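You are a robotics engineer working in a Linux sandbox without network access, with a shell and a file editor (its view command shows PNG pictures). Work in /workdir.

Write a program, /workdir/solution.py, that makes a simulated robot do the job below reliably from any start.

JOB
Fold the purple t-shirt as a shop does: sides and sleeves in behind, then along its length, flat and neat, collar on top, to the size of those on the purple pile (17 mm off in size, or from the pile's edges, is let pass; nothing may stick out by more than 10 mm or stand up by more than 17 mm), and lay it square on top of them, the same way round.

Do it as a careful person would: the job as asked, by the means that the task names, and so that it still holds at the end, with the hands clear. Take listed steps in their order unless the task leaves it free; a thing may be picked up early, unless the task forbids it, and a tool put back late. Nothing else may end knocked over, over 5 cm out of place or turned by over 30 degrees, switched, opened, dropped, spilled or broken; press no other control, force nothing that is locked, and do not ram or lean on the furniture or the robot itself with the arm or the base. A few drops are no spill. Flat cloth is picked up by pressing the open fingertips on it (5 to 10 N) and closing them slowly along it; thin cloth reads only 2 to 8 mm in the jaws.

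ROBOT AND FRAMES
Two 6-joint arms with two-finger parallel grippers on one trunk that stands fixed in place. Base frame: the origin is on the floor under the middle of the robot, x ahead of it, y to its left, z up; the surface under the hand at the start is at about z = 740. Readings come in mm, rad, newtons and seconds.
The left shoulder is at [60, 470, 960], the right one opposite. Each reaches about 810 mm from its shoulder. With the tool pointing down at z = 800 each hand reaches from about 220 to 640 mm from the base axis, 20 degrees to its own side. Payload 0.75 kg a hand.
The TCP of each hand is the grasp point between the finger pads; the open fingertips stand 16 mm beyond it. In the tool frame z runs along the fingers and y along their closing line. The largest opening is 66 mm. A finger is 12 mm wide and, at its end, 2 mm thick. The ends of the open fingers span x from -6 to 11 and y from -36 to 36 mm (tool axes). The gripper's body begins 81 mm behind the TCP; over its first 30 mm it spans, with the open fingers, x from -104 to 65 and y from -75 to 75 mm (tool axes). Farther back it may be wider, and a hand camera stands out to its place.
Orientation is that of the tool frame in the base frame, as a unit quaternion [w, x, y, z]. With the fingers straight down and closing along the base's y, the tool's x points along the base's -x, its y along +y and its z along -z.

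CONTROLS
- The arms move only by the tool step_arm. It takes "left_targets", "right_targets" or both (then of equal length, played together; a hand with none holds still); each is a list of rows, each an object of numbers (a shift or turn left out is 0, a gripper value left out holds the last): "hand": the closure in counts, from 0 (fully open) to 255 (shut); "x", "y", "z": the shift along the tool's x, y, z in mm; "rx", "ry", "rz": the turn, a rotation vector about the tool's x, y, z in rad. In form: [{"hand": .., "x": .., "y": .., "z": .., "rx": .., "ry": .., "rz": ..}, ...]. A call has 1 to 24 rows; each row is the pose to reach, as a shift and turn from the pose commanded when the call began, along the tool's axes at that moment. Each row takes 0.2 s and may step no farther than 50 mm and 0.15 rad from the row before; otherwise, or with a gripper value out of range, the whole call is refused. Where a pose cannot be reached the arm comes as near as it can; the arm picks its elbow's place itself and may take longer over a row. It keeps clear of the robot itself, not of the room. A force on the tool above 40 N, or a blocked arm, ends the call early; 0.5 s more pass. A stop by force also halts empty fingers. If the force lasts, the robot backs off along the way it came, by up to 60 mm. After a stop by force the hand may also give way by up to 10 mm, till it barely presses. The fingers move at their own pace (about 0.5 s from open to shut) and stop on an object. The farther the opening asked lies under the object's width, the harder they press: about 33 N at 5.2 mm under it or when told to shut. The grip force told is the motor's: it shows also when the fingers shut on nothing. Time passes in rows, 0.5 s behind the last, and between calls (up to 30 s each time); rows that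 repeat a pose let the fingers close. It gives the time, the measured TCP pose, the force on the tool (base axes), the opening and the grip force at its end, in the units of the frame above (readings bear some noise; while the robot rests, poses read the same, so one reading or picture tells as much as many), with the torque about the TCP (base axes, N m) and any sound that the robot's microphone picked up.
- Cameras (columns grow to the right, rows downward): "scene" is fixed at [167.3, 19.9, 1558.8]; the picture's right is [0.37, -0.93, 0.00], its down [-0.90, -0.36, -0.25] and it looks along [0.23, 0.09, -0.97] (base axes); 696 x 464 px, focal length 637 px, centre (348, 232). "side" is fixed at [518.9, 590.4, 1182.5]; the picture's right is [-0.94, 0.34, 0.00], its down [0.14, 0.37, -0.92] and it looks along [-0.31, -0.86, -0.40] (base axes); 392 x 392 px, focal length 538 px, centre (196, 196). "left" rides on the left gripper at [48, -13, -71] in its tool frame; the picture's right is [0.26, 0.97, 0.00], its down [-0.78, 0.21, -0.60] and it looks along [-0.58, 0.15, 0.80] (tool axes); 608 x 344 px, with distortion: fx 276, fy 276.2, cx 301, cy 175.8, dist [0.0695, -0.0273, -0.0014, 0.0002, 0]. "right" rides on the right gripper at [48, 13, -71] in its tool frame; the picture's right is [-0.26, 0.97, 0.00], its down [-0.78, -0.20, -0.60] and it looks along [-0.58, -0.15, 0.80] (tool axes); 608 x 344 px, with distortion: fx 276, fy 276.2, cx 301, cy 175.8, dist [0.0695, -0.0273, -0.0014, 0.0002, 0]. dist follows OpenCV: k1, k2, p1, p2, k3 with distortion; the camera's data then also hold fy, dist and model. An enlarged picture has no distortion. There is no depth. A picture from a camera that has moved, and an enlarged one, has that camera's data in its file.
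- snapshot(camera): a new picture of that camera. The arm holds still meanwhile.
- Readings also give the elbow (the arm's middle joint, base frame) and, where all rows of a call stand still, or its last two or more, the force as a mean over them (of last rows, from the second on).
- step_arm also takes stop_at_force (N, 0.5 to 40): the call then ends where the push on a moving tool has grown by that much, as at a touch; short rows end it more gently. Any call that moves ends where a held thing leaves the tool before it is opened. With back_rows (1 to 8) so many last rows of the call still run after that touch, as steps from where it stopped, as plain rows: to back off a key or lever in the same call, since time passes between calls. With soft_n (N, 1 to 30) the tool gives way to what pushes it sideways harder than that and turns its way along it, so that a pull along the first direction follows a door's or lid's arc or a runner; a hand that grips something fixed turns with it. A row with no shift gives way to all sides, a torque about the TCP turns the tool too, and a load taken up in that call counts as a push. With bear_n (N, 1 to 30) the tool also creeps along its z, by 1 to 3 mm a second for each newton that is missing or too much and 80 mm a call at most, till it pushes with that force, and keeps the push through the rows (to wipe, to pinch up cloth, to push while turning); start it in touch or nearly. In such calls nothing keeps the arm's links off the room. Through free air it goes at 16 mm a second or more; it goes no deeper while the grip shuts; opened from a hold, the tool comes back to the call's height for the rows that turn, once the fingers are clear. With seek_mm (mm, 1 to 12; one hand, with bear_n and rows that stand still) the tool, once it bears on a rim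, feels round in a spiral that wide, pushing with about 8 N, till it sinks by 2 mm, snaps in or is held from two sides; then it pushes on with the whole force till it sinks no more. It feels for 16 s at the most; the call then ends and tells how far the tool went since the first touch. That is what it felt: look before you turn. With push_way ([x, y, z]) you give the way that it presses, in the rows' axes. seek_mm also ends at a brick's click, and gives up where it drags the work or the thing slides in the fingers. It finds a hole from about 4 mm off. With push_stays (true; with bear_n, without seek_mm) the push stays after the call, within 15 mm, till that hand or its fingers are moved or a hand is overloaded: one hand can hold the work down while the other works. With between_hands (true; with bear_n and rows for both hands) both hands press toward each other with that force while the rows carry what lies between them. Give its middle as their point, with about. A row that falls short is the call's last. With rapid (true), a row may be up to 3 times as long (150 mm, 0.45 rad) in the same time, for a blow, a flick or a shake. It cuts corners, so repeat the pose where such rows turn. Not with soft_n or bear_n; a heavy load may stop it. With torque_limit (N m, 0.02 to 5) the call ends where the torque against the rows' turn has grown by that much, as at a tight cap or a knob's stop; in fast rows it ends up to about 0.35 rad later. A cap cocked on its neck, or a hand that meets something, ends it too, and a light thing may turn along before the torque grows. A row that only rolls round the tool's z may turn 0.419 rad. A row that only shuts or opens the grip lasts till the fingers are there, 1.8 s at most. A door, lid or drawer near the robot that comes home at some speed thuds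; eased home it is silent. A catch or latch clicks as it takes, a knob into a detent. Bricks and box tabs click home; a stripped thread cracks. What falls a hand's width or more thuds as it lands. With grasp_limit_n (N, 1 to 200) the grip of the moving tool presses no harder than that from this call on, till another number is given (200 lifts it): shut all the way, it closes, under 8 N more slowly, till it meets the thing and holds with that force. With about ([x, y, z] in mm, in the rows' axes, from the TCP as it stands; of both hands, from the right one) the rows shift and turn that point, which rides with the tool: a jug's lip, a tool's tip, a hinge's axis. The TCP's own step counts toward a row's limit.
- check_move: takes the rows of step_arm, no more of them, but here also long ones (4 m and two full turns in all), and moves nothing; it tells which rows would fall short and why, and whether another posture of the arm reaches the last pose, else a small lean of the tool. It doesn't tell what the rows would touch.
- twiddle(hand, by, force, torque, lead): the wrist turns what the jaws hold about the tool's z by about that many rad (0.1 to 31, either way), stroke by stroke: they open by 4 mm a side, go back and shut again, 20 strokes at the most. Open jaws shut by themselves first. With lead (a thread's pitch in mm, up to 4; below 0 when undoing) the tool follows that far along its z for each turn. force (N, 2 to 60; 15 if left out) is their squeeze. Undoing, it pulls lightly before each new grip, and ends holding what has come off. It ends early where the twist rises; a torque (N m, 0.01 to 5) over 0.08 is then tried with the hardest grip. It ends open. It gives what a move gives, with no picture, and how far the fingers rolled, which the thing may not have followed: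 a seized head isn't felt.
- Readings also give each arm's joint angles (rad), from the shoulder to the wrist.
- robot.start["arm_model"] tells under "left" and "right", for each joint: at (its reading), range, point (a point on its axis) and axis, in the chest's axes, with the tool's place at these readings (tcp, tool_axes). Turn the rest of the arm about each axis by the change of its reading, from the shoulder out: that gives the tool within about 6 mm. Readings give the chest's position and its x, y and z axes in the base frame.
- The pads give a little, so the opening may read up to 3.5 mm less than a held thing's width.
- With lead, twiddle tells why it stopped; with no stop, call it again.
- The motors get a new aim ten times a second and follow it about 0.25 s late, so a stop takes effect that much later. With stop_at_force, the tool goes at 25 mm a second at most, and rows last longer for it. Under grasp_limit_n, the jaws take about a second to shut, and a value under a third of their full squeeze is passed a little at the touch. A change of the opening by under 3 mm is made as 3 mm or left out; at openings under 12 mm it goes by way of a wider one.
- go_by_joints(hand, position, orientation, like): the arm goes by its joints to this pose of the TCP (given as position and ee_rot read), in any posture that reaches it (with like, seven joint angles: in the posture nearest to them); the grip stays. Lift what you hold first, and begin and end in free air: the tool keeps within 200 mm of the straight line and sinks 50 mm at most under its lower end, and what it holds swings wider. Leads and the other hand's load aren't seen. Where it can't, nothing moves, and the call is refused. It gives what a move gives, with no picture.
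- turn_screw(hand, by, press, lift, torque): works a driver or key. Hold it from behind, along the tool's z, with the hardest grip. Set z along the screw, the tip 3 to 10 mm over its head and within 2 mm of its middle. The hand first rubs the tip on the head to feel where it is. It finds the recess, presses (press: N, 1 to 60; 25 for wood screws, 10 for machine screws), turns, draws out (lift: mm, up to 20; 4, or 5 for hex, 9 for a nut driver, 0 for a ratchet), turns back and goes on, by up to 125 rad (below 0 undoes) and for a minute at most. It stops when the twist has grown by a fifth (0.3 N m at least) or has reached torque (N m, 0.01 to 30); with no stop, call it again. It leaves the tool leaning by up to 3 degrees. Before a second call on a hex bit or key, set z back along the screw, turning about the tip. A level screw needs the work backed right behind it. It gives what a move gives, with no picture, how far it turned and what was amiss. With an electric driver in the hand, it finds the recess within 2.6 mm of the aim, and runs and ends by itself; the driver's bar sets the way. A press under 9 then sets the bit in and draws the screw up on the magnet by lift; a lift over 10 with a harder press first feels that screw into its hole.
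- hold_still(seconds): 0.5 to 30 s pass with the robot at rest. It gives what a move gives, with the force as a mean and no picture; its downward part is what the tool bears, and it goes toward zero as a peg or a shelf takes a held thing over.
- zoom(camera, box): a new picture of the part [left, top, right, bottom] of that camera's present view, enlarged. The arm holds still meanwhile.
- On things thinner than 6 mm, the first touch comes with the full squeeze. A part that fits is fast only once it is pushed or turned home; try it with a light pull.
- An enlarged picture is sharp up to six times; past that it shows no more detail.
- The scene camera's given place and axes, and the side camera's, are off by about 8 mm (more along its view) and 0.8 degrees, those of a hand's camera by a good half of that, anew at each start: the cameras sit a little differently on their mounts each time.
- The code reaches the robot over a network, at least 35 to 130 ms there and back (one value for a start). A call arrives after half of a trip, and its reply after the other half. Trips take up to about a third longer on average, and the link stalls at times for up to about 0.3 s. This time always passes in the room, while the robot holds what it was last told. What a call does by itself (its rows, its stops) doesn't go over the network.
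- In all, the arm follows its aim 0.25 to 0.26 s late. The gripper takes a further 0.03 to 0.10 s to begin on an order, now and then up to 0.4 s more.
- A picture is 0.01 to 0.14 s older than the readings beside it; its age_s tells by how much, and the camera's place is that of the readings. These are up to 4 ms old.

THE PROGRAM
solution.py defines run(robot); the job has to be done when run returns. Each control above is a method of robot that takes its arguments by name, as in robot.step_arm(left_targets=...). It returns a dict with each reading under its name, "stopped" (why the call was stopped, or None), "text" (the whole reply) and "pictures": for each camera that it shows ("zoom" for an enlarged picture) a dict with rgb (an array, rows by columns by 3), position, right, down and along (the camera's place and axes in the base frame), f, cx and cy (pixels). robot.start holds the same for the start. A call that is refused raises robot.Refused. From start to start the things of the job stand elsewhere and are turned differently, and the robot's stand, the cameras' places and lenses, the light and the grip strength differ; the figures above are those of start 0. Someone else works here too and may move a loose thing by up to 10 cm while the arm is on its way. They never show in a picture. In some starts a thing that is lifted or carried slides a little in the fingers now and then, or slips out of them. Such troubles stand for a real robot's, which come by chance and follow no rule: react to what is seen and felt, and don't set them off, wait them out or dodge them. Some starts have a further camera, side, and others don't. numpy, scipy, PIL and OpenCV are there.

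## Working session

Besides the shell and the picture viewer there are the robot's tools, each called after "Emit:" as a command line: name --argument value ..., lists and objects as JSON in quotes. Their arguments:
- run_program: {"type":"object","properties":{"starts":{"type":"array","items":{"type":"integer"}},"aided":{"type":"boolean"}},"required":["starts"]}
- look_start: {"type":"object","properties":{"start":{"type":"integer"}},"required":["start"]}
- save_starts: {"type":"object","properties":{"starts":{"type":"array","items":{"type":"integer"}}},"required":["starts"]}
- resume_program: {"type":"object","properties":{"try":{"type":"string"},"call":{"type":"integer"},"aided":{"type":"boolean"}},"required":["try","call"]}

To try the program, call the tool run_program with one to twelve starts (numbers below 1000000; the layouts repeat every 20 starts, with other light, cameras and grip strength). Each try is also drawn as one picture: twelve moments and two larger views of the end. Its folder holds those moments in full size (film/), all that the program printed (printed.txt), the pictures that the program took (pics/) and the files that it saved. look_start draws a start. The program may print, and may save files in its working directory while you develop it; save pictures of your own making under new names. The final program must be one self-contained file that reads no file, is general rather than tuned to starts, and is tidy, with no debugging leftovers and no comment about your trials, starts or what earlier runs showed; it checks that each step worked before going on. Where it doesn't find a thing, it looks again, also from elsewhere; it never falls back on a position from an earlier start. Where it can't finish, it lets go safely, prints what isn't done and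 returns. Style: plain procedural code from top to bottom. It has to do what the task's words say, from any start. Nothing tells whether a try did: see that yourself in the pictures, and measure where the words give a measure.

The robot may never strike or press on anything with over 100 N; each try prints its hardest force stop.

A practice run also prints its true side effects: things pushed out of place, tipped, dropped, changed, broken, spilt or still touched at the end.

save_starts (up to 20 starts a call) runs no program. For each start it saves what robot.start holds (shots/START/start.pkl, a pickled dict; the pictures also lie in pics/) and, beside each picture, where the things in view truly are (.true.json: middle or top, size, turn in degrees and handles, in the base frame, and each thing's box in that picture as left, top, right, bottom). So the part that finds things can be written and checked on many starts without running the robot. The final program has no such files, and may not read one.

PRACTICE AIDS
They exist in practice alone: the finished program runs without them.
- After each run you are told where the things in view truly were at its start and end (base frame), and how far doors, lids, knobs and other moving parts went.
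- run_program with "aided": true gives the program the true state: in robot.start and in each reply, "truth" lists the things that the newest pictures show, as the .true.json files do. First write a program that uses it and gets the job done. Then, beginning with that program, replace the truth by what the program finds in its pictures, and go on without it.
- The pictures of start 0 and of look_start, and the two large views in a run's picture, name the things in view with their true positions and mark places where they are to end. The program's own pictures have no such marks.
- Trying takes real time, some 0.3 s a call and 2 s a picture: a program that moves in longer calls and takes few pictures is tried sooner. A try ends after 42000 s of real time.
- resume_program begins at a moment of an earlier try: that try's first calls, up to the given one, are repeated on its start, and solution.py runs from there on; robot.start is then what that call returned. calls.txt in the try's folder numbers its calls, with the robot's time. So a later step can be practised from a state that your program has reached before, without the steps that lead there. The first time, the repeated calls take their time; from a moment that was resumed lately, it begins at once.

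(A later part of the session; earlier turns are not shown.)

View /workdir/pics/all_left.png

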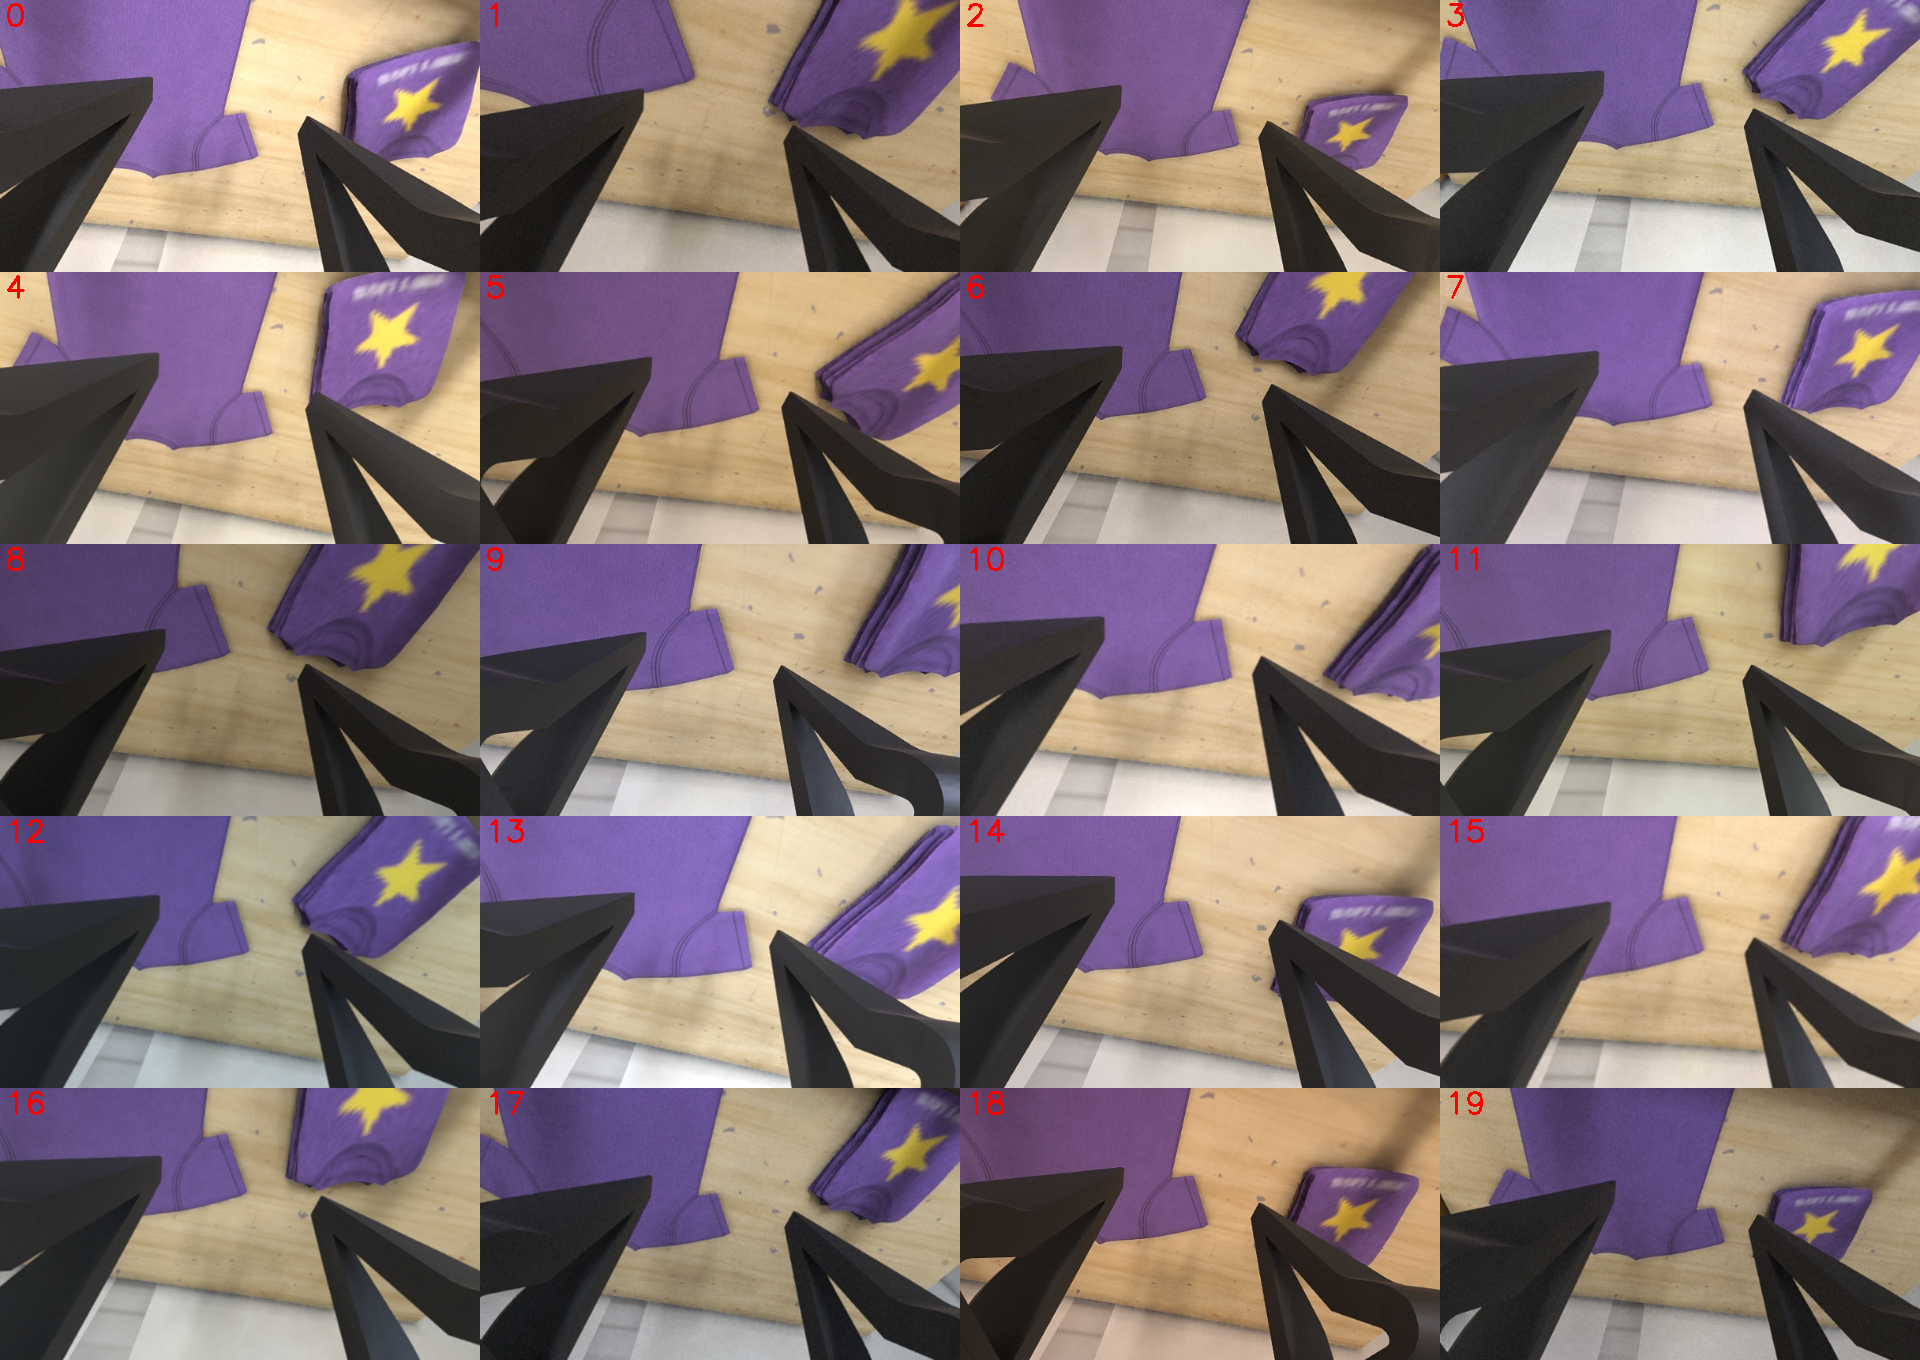

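View /workdir/pics/all_side.png

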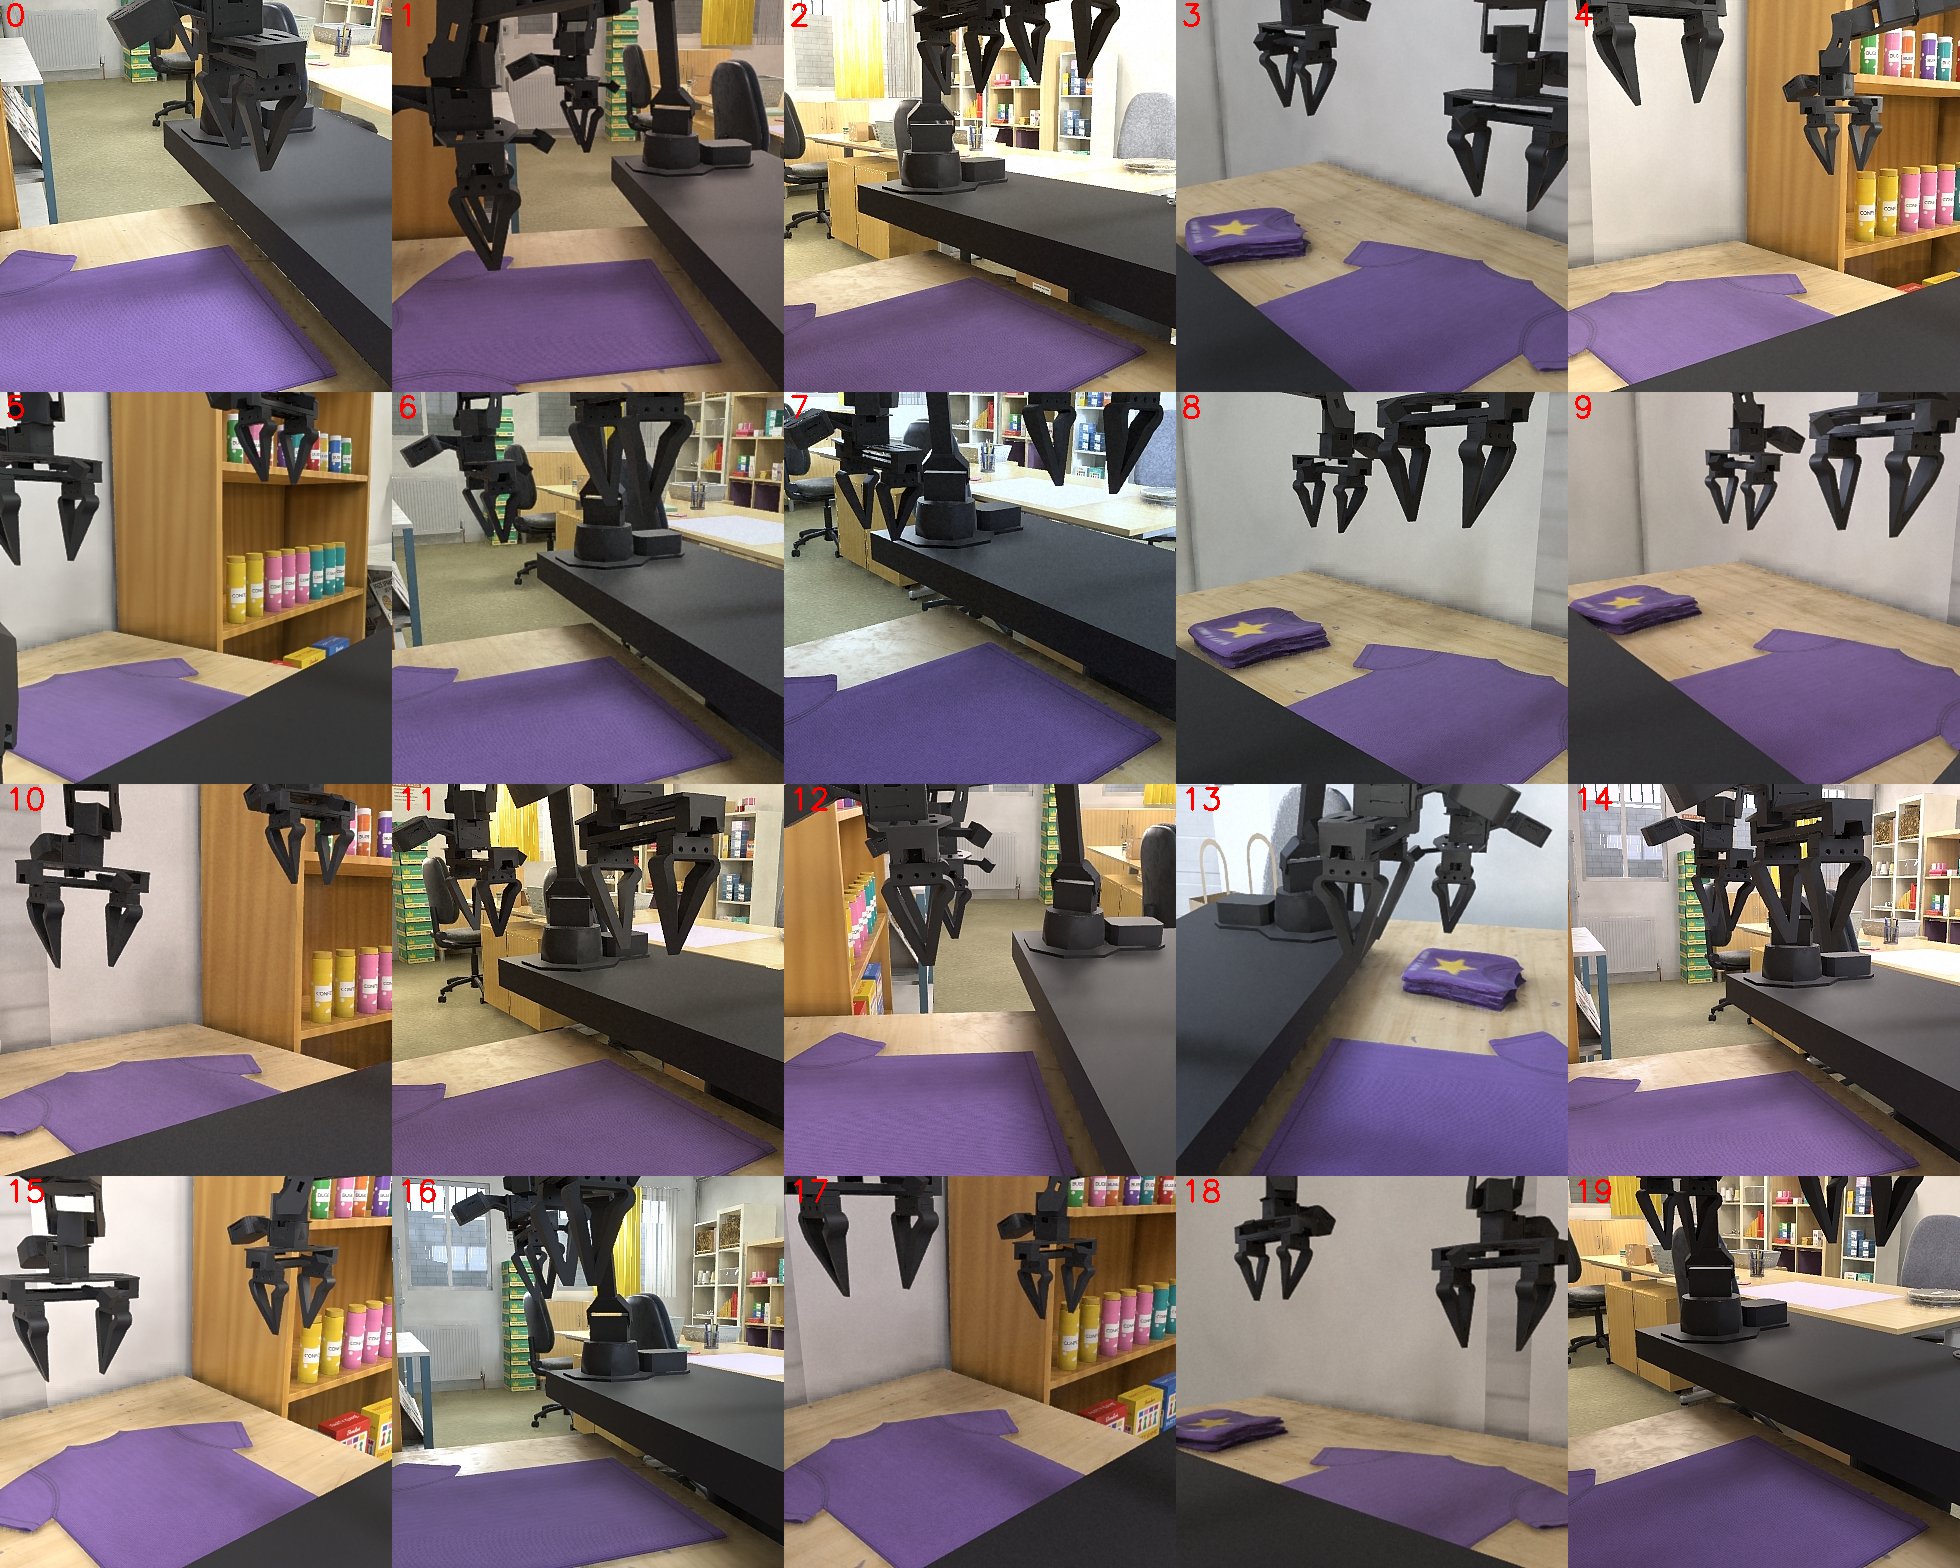

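```bash
mkdir -p /workdir/dev && cd /workdir/dev && cat > lib0.py <<'E'
import numpy as np, cv2, pickle, time
from scipy.spatial.transform import Rotation as Rot

HANDS=('left','right')
SH={'left':np.array([60.,470,960]),'right':np.array([60.,-470,960])}
CMD={}
LAST={}
LOG=[]
def q2R(q): return Rot.from_quat([q[1],q[2],q[3],q[0]]).as_matrix()
def pose(r,h): return np.array(r[h+'_position'],float), q2R(r[h+'_ee_rot'])
def init(robot):
    LAST.update(robot.start)
    for h in HANDS:
        p,R=pose(robot.start,h); CMD[h]=[p,R,0]
def ori(close_az=90., tilt=0., tilt_az=0.):
    """closing line azimuth (deg), fingers leaning by tilt toward tilt_az"""
    R=Rot.from_euler('z',close_az-90,degrees=True).as_matrix()@np.diag([-1.,1,-1])
    a=np.radians(tilt_az)
    ax=np.array([np.sin(a),-np.cos(a),0])
    return Rot.from_rotvec(ax*np.radians(tilt)).as_matrix()@R
def note(r,tag=''):
    LAST.update(r)
    LOG.append((tag,{k:v for k,v in r.items()},{h:[np.copy(CMD[h][0]),np.copy(CMD[h][1]),CMD[h][2]] for h in HANDS}))
    return r
def show(tag,hs=HANDS):
    r=LAST
    for h in hs:
        p,R=pose(r,h)
        e=Rot.from_matrix(R@CMD[h][1].T).as_rotvec()*57.3
        print(f"{tag:14s} t={r['time']:.1f} {h[0]} p={np.round(p,1)} err={np.round(p-CMD[h][0],1)} rot={np.round(e,1)} F={r[h+'_ft_force']} gap={r[h+'_finger_gap']} gf={r[h+'_gripper_force']} stop={r.get('stopped')}")
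def play(robot,paths,tag='',**kw):
    n=len(next(iter(paths.values())))
    for i in range(0,n,24):
        a={}
        for h,path in paths.items():
            p0,R0,_=CMD[h]; rows=[]
            for p,R,g in path[i:i+24]:
                d=R0.T@(p-p0); w=Rot.from_matrix(R0.T@R).as_rotvec()
                rows.append(dict(hand=float(g),x=float(d[0]),y=float(d[1]),z=float(d[2]),rx=float(w[0]),ry=float(w[1]),rz=float(w[2])))
            a[h+'_targets']=rows
        r=robot.step_arm(**a,**kw)
        for h,path in paths.items():
            CMD[h]=list(path[min(i+23,n-1)])
        note(r,tag)
        if r['stopped']:
            print('STOPPED',tag,r['stopped']); break
    return r
def legs(start,ways,step=40.,turn=0.13):
    """start: {h:(p,R,g)}, ways: list of {h:(p,R,g)}"""
    out={h:[] for h in start}; cur={h:list(v) for h,v in start.items()}
    for w in ways:
        n=1; tgt={}
        for h in cur:
            t=list(w.get(h,cur[h]))+[None]*2
            t=[cur[h][k] if t[k] is None else t[k] for k in range(3)]
            t[0]=np.array(t[0],float); tgt[h]=t
            n=max(n,np.linalg.norm(t[0]-cur[h][0])/w.get('step',step),Rot.from_matrix(cur[h][1].T@t[1]).magnitude()/turn,w.get('n',1))
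        n=int(np.ceil(n))
        for h in cur:
            p0,R0,g0=cur[h]; p1,R1,g1=tgt[h]; rv=Rot.from_matrix(R0.T@R1).as_rotvec()
            for k in range(1,n+1):
                s=k/n; out[h].append((p0+s*(p1-p0),R0@Rot.from_rotvec(rv*s).as_matrix(),g0+s*(g1-g0)))
            cur[h]=tgt[h]
    return out
def go(robot,*ways,step=40.,tag='',**kw):
    hs=[h for h in HANDS if any(h in w for w in ways)]
    return play(robot,legs({h:CMD[h] for h in hs},ways,step),tag,**kw)
def snap(robot,cam,tag=''):
    r=robot.snapshot(camera=cam); note(r,tag); return r['pictures'][cam]
def dump(name='log.pkl'):
    pickle.dump(LOG,open(name,'wb'))
E
cat > e1.py <<'E'
def run(robot):
    init(robot)
    t=time.time()
    r=go(robot,{'left':([400,300,950],ori()),'right':([400,-260,950],ori())})
    print(r['text']); print(list(r), list(r.get('pictures',{}))); print('real',time.time()-t); show('a')
    t=time.time(); r=robot.snapshot(camera='scene'); print(r['text'],list(r)); print('real',time.time()-t)
    r=go(robot,{'left':([560,225,800],ori())}); show('above'); print('real',time.time()-t)
    snap(robot,'left','above')
    for z in (780,770,762,756,752,748,744):
        t=time.time()
        r=go(robot,{'left':([560,225,z],None),'n':3}); show('z%d'%z,['left']); print('real',time.time()-t)
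    snap(robot,'left','pressed'); snap(robot,'side')
    r=go(robot,{'left':(None,None,255),'n':12},{'left':(None,None,255),'n':3}); show('closed',['left']); print(r['text'])
    snap(robot,'left','closed')
    t=time.time()
    r=go(robot,{'left':([560,200,850],None)},step=20); show('lift',['left']); print(r['text']); print('real',time.time()-t)
    snap(robot,'left','lift'); snap(robot,'side'); snap(robot,'scene')
    print(r.get('truth'))
    dump()
E
cat lib0.py e1.py > ../solution.py
```

```text
(no output)
```

Emit:
run_program --starts '[1]' --aided true

```text
start 1: the program ran to its end; ended at 24 s after 19 calls; force stops 0; side effects: wk tee is still touched; picture: runs/003_start1/film.png
truly, at the start (base frame, mm): purple t-shirt middle [431.0, 20.0, 742.0], its own corners (two of the hem, then the upper outer ends) [[200.0, -147.0, 742.0], [200.0, 186.0, 742.0], [546.0, 272.0, 743.0], [546.0, -232.0, 743.0]], the middle of its top edge [634.0, 20.0, 742.0], 100% lying open; folded purple t-shirt middle [449.0, 488.0, 771.0], turned -88.0 degrees; folded purple t-shirt middle [460.0, 482.0, 750.0], turned -90.0 degrees
truly, at the end (base frame, mm): purple t-shirt middle [442.0, 37.0, 752.0], its own corners (two of the hem, then the upper outer ends) [[219.0, -136.0, 742.0], [205.0, 197.0, 743.0], [551.0, 215.0, 801.0], [570.0, -204.0, 742.0]], the middle of its top edge [641.0, 54.0, 742.0], 99% lying open; confetti tube middle [570.0, -474.0, 845.0], turned -95.0 degrees; folded purple t-shirt middle [460.0, 482.0, 750.0], turned -90.0 degrees; folded purple t-shirt middle [449.0, 488.0, 771.0], turned -88.0 degrees; confetti tube middle [575.0, -557.0, 845.0], turned -88.0 degrees
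: 3.6
left_gripper_force: 5.2
left_joint angles: [0.463, 0.988, 0.0, 0.986, 0.0, 1.14, 0.459]
left_elbow: [313.9, 344.0, 1074.9]
right_position: [399.0, -260.5, 945.5]
right_ee_rot: [-0.005, 0.001, 1.0, 0.0]
right_ft_force: [5.8, 2.6, -0.7]
right_mean force: [6.37, 4.08, -1.16]
right_torque: [-0.13, 0.07, 0.02]
right_finger_gap: 66.0
right_gripper_force: 0.1
right_joint angles: [0.552, 0.195, 0.0, 1.707, 0.005, 1.25, 0.55]
right_elbow: [159.0, -409.0, 1243.1]
left joints allow a turn about the tool's z of: [3.491, -2.618]
chest position: [-0.3, -0.1, 960.0]
chest axes: [[1.0, 0.0, 0.0002], [0.0, 1.0, 0.0001], [-0.0002, -0.0001, 1.0]]
lift           t=24.0 l p=[557.1 201.5 834. ] err=[ -2.9   1.5 -16. ] rot=[1.  1.3 0.1] F=[3.8, -1.4, -6.9] gap=3.1 gf=3.8 stop=None
time: 24.0
left_position: [557.1, 201.5, 834.0]
left_ee_rot: [-0.011, -0.001, 1.0, 0.009]
left_ft_force: [3.8, -1.4, -6.9]
left_torque: [-0.2, -0.19, 0.0]
left_finger_gap: 3.1
left_gripper_force: 3.8
left_joint angles: [0.496, 0.93, 0.0, 0.834, -0.003, 1.405, 0.497]
left_elbow: [303.2, 337.9, 1090.9]
right_position: [399.0, -260.5, 945.7]
right_ee_rot: [-0.005, 0.001, 1.0, 0.0]
right_ft_force: [4.3, 2.7, -1.4]
right_torque: [-0.1, 0.05, -0.01]
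right_finger_gap: 66.0
right_gripper_force: 0.1
right_joint angles: [0.55, 0.195, 0.0, 1.707, 0.005, 1.25, 0.55]
right_elbow: [159.0, -409.0, 1243.1]
left joints allow a turn about the tool's z of: [3.491, -2.443]
chest position: [-0.1, -0.0, 960.0]
chest axes: [[1.0, 0.0, 0.0], [0.0, 1.0, 0.0], [0.0, 0.0, 1.0]]
real 29.01284885406494
[{'name': 'purple t-shirt', 'centre': [441.0, 37.0, 752.0], 'corners': [[586.0, 197.0, 802.0], [204.0, 197.0, 743.0], [219.0, -137.0, 742.0], [570.0, -204.0, 742.0]], 'top_z': 838.0, 'own_corners': [[219.0, -137.0, 742.0], [204.0, 197.0, 743.0], [551.0, 215.0, 800.0], [570.0, -204.0, 742.0]], 'lies_open': 0.99, 'neck': [641.0, 54.0, 742.0]}, {'name': 'confetti tube', 'centre': [570.0, -474.0, 845.0], 'size': [44.0, 42.0, 150.0], 'yaw': -95.0, 'tilt': 0, 'foot_top_z': [770.0, 920.0]}, {'name': 'folded purple t-shirt', 'centre': [460.0, 482.0, 750.0], 'size': [189.0, 229.0, 21.0], 'yaw': -90.0, 'tilt': 0, 'foot_top_z': [738.0, 762.0]}, {'name': 'folded purple t-shirt', 'centre': [449.0, 488.0, 771.0], 'size': [189.0, 229.0, 21.0], 'yaw': -88.0, 'tilt': 0, 'foot_top_z': [761.0, 782.0]}, {'name': 'confetti tube', 'centre': [575.0, -557.0, 845.0], 'size': [44.0, 42.0, 150.0], 'yaw': -88.0, 'tilt': 0, 'foot_top_z': [770.0, 920.0]}]
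```

```bash
ls -R /workdir/runs | tail -60
```

```text
pics

/workdir/runs/002_start1/pics:
000_left.json
000_left.png
000_right.json
000_right.png
000_scene.json
000_scene.png
000_side.json
000_side.png

/workdir/runs/003_start1:
calls.txt
film
film.png
log.pkl
pics
printed.txt
solution.py

/workdir/runs/003_start1/film:
00_0s.png
01_0s.png
02_2s.png
03_2s.png
04_7s.png
05_7s.png
06_22s.png
07_22s.png
08_24s.png
09_24s.png
10_24s.png
11_24s.png

/workdir/runs/003_start1/pics:
000_left.json
000_left.png
000_right.json
000_right.png
000_scene.json
000_scene.png
000_side.json
000_side.png
002_scene.json
002_scene.png
004_left.json
004_left.png
013_left.json
013_left.png
014_side.json
014_side.png
017_left.json
017_left.png
019_left.json
019_left.png
020_side.json
020_side.png
021_scene.json
021_scene.png
```

```bash
cd /workdir/runs/003_start1; cut -c1-260 printed.txt | head -75; cat calls.txt | cut -c1-150
```

```text
time: 1.6
left_position: [400.2, 298.9, 947.6]
left_ee_rot: [-0.005, 0.001, 1.0, 0.003]
left_ft_force: [11.1, -5.5, 0.4]
left_torque: [0.05, 0.3, -0.02]
left_finger_gap: 66.0
left_gripper_force: 0.0
left_joint angles: [0.466, 0.141, 0.0, 1.775, -0.002, 1.239, 0.464]
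left_elbow: [150.0, 424.1, 1249.0]
right_position: [400.4, -260.2, 944.3]
right_ee_rot: [-0.006, 0.001, 1.0, -0.002]
right_ft_force: [12.5, 7.3, 0.4]
right_torque: [-0.26, 0.27, -0.02]
right_finger_gap: 66.0
right_gripper_force: 0.1
right_joint angles: [0.552, 0.202, 0.0, 1.7, 0.003, 1.251, 0.552]
right_elbow: [160.9, -407.9, 1242.0]
left joints allow a turn about the tool's z of: [3.491, -2.443]
right joints allow a turn about the tool's z of: [2.443, -3.491]
chest position: [-0.1, -0.0, 960.0]
chest axes: [[1.0, 0.0, 0.0], [0.0, 1.0, 0.0], [0.0, 0.0, 1.0]]
['stopped', 'text', 'time', 'left_position', 'left_ee_rot', 'left_ft_force', 'left_torque', 'left_finger_gap', 'left_gripper_force', 'left_joint angles', 'left_elbow', 'right_position', 'right_ee_rot', 'right_ft_force', 'right_torque', 'right_finger_gap', 'rig
real 3.2607226371765137
a              t=1.6 l p=[400.2 298.9 947.6] err=[ 0.2 -1.1 -2.4] rot=[ 0.3  0.6 -0.1] F=[11.1, -5.5, 0.4] gap=66.0 gf=0.0 stop=None
a              t=1.6 r p=[ 400.4 -260.2  944.3] err=[ 0.4 -0.2 -5.7] rot=[-0.2  0.7 -0.1] F=[12.5, 7.3, 0.4] gap=66.0 gf=0.1 stop=None
taken ['stopped', 'text', 'taken', 'truth', 'pictures']
real 1.025848150253296
above          t=3.4 l p=[555.5 225.5 800. ] err=[-4.5  0.5  0. ] rot=[0.2 0.1 0. ] F=[-14.9, 7.1, 1.2] gap=66.0 gf=0.0 stop=None
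above          t=3.4 r p=[ 399.7 -260.1  944.2] err=[-0.3 -0.1 -5.8] rot=[-0.2  0.8 -0.1] F=[10.9, 7.7, -0.4] gap=66.0 gf=0.1 stop=None
real 3.775373935699463
z780           t=4.7 l p=[558.5 224.8 781.1] err=[-1.5 -0.2  1.1] rot=[0.3 0.2 0. ] F=[-13.9, 6.9, 2.7] gap=66.0 gf=0.2 stop=None
real 1.9138901233673096
z770           t=5.8 l p=[560.2 224.1 774.3] err=[ 0.2 -0.9  4.3] rot=[0.2 0.1 0. ] F=[-11.1, 4.9, 3.3] gap=66.0 gf=0.0 stop=None
real 1.880018949508667
z762           t=7.0 l p=[562.3 223.3 766.8] err=[ 2.3 -1.7  4.8] rot=[-0.  -0.3 -0. ] F=[-2.4, 1.1, 4.7] gap=66.0 gf=0.0 stop=None
real 2.5720880031585693
z756           t=8.2 l p=[561.8 223.9 760.3] err=[ 1.8 -1.1  4.3] rot=[-0.  -0.3 -0. ] F=[-4.0, 3.1, 4.0] gap=66.0 gf=0.0 stop=None
real 12.43770980834961
z752           t=9.3 l p=[562.2 223.5 758.9] err=[ 2.2 -1.5  6.9] rot=[-0.  -0.3 -0. ] F=[-7.1, 3.4, 6.0] gap=66.0 gf=0.1 stop=None
real 21.600351810455322
z748           t=10.5 l p=[563.3 223.  758.4] err=[ 3.3 -2.  10.4] rot=[-0.2 -0.7 -0.2] F=[-4.7, 2.8, 9.3] gap=65.8 gf=0.0 stop=None
real 18.830329656600952
z744           t=11.7 l p=[564.6 222.4 758.3] err=[ 4.6 -2.6 14.3] rot=[-0.3 -1.  -0.3] F=[-8.4, 4.1, 12.7] gap=65.8 gf=0.0 stop=None
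real 17.167163372039795
closed         t=22.2 l p=[565.6 218.4 758. ] err=[ 5.6 -6.6 14. ] rot=[-0.7 -1.5 -0.1] F=[0.6, -0.7, 10.3] gap=3.6 gf=5.2 stop=None
time: 22.2
left_position: [565.6, 218.4, 758.0]
left_ee_rot: [0.013, 0.001, 1.0, -0.006]
left_ft_force: [0.6, -0.7, 10.3]
left_mean force: [-0.51, -0.55, 10.87]
left_torque: [-0.06, 0.13, 0.03]
left_finger_gap: 3.6
left_gripper_force: 5.2
left_joint angles: [0.463, 0.988, 0.0, 0.986, 0.0, 1.14, 0.459]
left_elbow: [313.9, 344.0, 1074.9]
right_position: [399.0, -260.5, 945.5]
right_ee_rot: [-0.005, 0.001, 1.0, 0.0]
right_ft_force: [5.8, 2.6, -0.7]
right_mean force: [6.37, 4.08, -1.16]
right_torque: [-0.13, 0.07, 0.02]
right_finger_gap: 66.0
right_gripper_force: 0.1
right_joint angles: [0.552, 0.195, 0.0, 1.707, 0.005, 1.25, 0.55]
right_elbow: [159.0, -409.0, 1243.1]
left joints allow a turn about the tool's z of: [3.491, -2.618]
chest position: [-0.3, -0.1, 960.0]
chest axes: [[1.0, 0.0, 0.0002], [0.0, 1.0, 0.0001], [-0.0002, -0.0001, 1.0]]
lift           t=24.0 l p=[557.1 201.5 834. ] err=[ -2.9   1.5 -16. ] rot=[1.  1.3 0.1] F=[3.8, -1.4, -6.9] gap=3.1 gf=3.8 stop=None
time: 24.0
left_position: [557.1, 201.5, 834.0]
left_ee_rot: [-0.011, -0.001, 1.0, 0.009]
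left_ft_force: [3.8, -1.4, -6.9]
left_torque: [-0.2, -0.19, 0.0]
left_finger_gap: 3.1
left_gripper_force: 3.8
1 1.6 s step_arm
2 1.6 s snapshot
3 3.4 s step_arm
4 3.5 s snapshot
5 4.7 s step_arm
6 5.8 s step_arm
7 7.0 s step_arm
8 8.2 s step_arm
9 9.3 s step_arm
10 10.5 s step_arm
11 11.7 s step_arm
12 11.7 s snapshot
13 11.8 s snapshot
14 22.2 s step_arm
15 22.2 s snapshot
16 24.0 s step_arm
17 24.1 s snapshot
18 24.1 s snapshot
19 24.2 s snapshot
```

View /workdir/runs/003_start1/film.png

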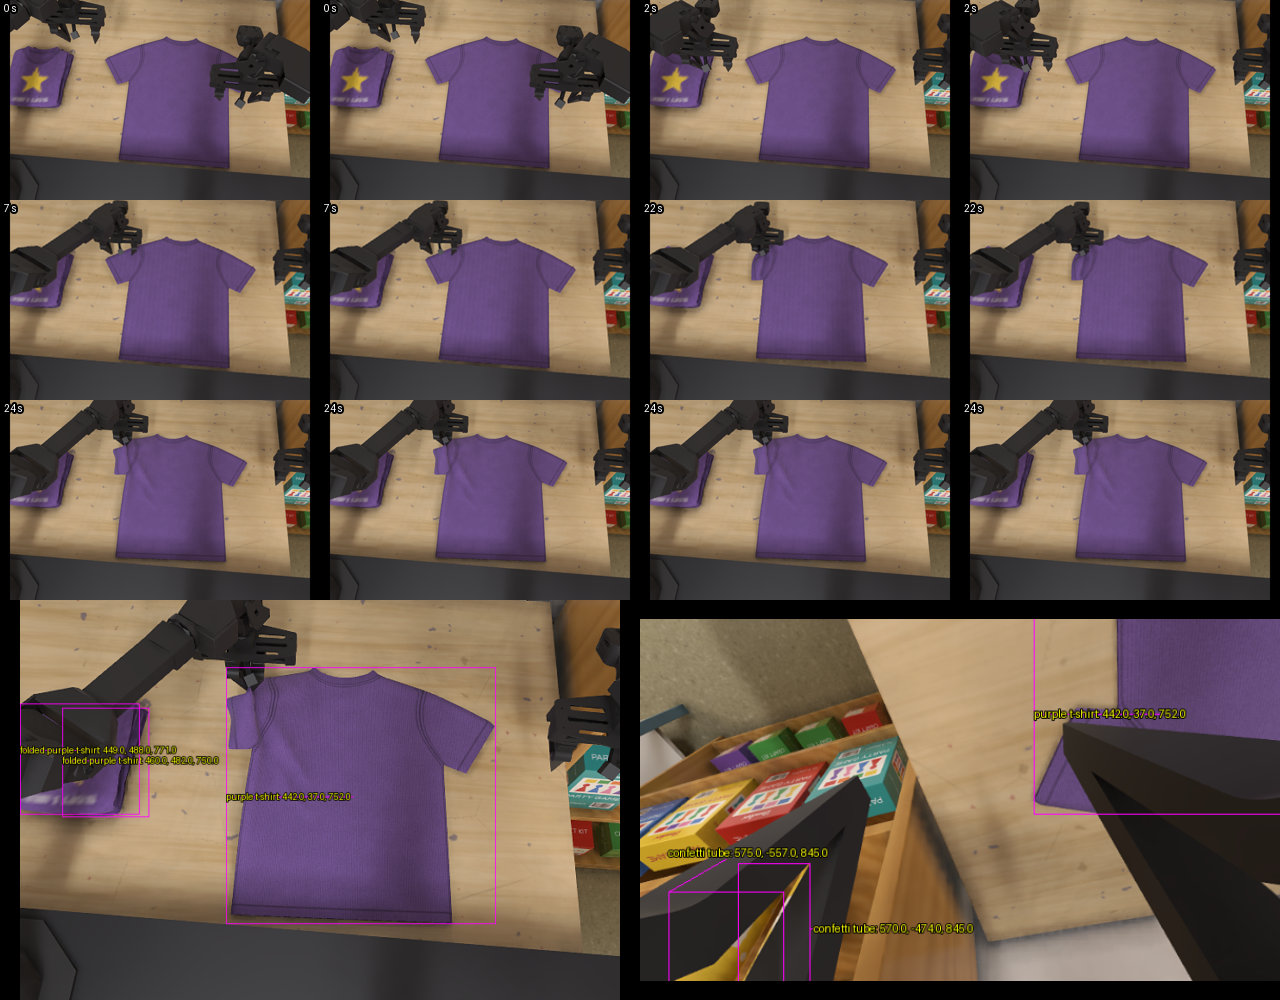

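```bash
cd /workdir/dev; cat > mont.py <<'E'
import sys,cv2,numpy as np,os
def mont(files,out,w=600,cols=3):
    ims=[]
    for f in files:
        im=cv2.imread(f) if isinstance(f,str) else f
        s=w/im.shape[1]; im=cv2.resize(im,None,fx=s,fy=s,interpolation=cv2.INTER_AREA if s<1 else cv2.INTER_CUBIC)
        if isinstance(f,str): cv2.putText(im,os.path.basename(f)[:-4],(4,16),0,0.55,(0,255,255),1)
        ims.append(im)
    rows=[]
    for i in range(0,len(ims),cols):
        r=ims[i:i+cols]; h=max(a.shape[0] for a in r)
        R=np.zeros((h,w*cols,3),np.uint8)
        for k,a in enumerate(r): R[:a.shape[0],k*w:k*w+a.shape[1]]=a[:,:w]
        rows.append(R)
    cv2.imwrite(out,np.vstack(rows))
if __name__=='__main__':
    mont(sys.argv[3:],'/workdir/pics/m.png',int(sys.argv[1]),int(sys.argv[2]))
E
P=../runs/003_start1/pics; python3 mont.py 500 3 $P/004_left.png $P/013_left.png $P/017_left.png $P/019_left.png $P/014_side.png $P/020_side.png; grep real ../runs/003_start1/printed.txt
```

```text
real 3.2607226371765137
real 1.025848150253296
real 3.775373935699463
real 1.9138901233673096
real 1.880018949508667
real 2.5720880031585693
real 12.43770980834961
real 21.600351810455322
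real 18.830329656600952
real 17.167163372039795
real 29.01284885406494
```

View /workdir/pics/m.png

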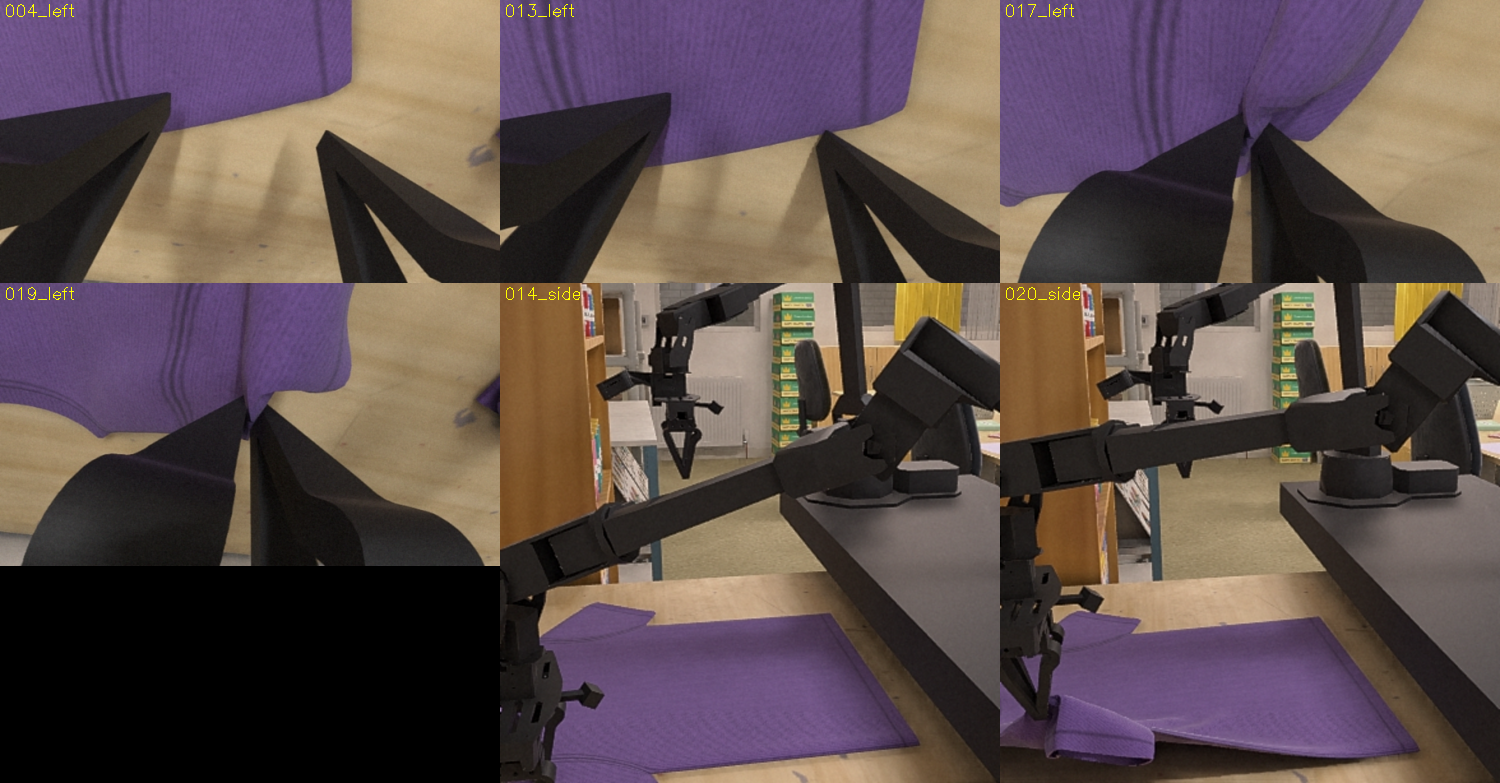

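```bash
cd /workdir/dev; which gcc g++ cc clang; pip list 2>/dev/null | head -40; cat >> lib0.py <<'E'
def check(robot,h,p,R):
    p0,R0,g=CMD[h]; d=R0.T@(np.array(p,float)-p0); w=Rot.from_matrix(R0.T@R).as_rotvec()
    return robot.check_move(**{h+'_targets':[dict(hand=0.,x=float(d[0]),y=float(d[1]),z=float(d[2]),rx=float(w[0]),ry=float(w[1]),rz=float(w[2]))]})
def tip(p,R): return np.array(p,float)-16*R[:,2]
E
cat > e2.py <<'E'
def run(robot):
    init(robot)
    go(robot,{'left':([330,330,1000],ori()),'right':([330,-300,1000],ori())})
    snap(robot,'scene','clear')
    for p,R in (([380,150,1020],ori(90,25,180)),([420,200,1000],ori(90,20,180)),([420,450,1000],ori(90,30,180)),([450,450,880],ori(90,20,180)),([300,300,850],ori()),([300,200,800],ori()),([450,200,800],ori())):
        go(robot,{'left':(p,R)}); show('view',['left']); snap(robot,'left','view')
    go(robot,{'left':([300,250,900],ori())})
    first=True
    for name,p,R in [('hem v',[215,175,740],ori()),('hem v',[235,175,740],ori()),('hem v',[255,175,740],ori()),('hem v',[275,175,740],ori()),
       ('hem t15',[215,175,740],ori(90,15,180)),('hem t25',[215,175,740],ori(90,25,180)),('hem t35',[215,175,740],ori(90,35,180)),('hem t25',[230,175,740],ori(90,25,180)),
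       ('hem end t25',[215,45,745],ori(90,25,180)),('hem end t25',[230,45,745],ori(90,25,180)),
       ('slv end',[545,-30,745],ori(90,40,-25)),('slv end',[545,-30,745],ori(90,30,-45)),('collar',[640,100,745],ori(90,30,-20)),
       ('pile near',[195,500,785],ori(0)),('pile near',[215,500,785],ori(0)),('pile near',[240,500,785],ori(0)),('pile near',[195,500,785],ori(0,20,180)),('pile near',[195,500,785],ori(180,20,180)),
       ('pile side',[306,410,785],ori(90,45,90)),('pile side',[285,295,785],ori(110,45,110))]:
        r=check(robot,'left',tip(p,R),R)
        if first: print(r); first=False
        print(name,p,r['text'].replace('\n',' | '))
    go(robot,{'left':([330,330,1000],ori()),'right':([300,-100,900],ori())})
    for name,p,R in [('R hem',[235,175,740],ori(25,45,115)),('R hem',[265,175,740],ori(0,30,90)),('R hem',[235,175,740],ori(90,35,110)),('R hem',[215,175,740],ori(90,45,120))]:
        r=check(robot,'right',tip(p,R),R)
        print(name,p,r['text'].replace('\n',' | '))
    for p,R in (([380,-150,1020],ori(90,25,180)),([300,-160,800],ori()),([450,-160,800],ori())):
        go(robot,{'right':(p,R)}); show('view',['right']); snap(robot,'right','view')
    dump()
E
cat lib0.py e2.py > ../solution.py
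```

```text
which: no gcc in (/usr/local/sbin:/usr/local/bin:/usr/sbin:/usr/bin:/sbin:/bin)
which: no g++ in (/usr/local/sbin:/usr/local/bin:/usr/sbin:/usr/bin:/sbin:/bin)
which: no cc in (/usr/local/sbin:/usr/local/bin:/usr/sbin:/usr/bin:/sbin:/bin)
which: no clang in (/usr/local/sbin:/usr/local/bin:/usr/sbin:/usr/bin:/sbin:/bin)
```

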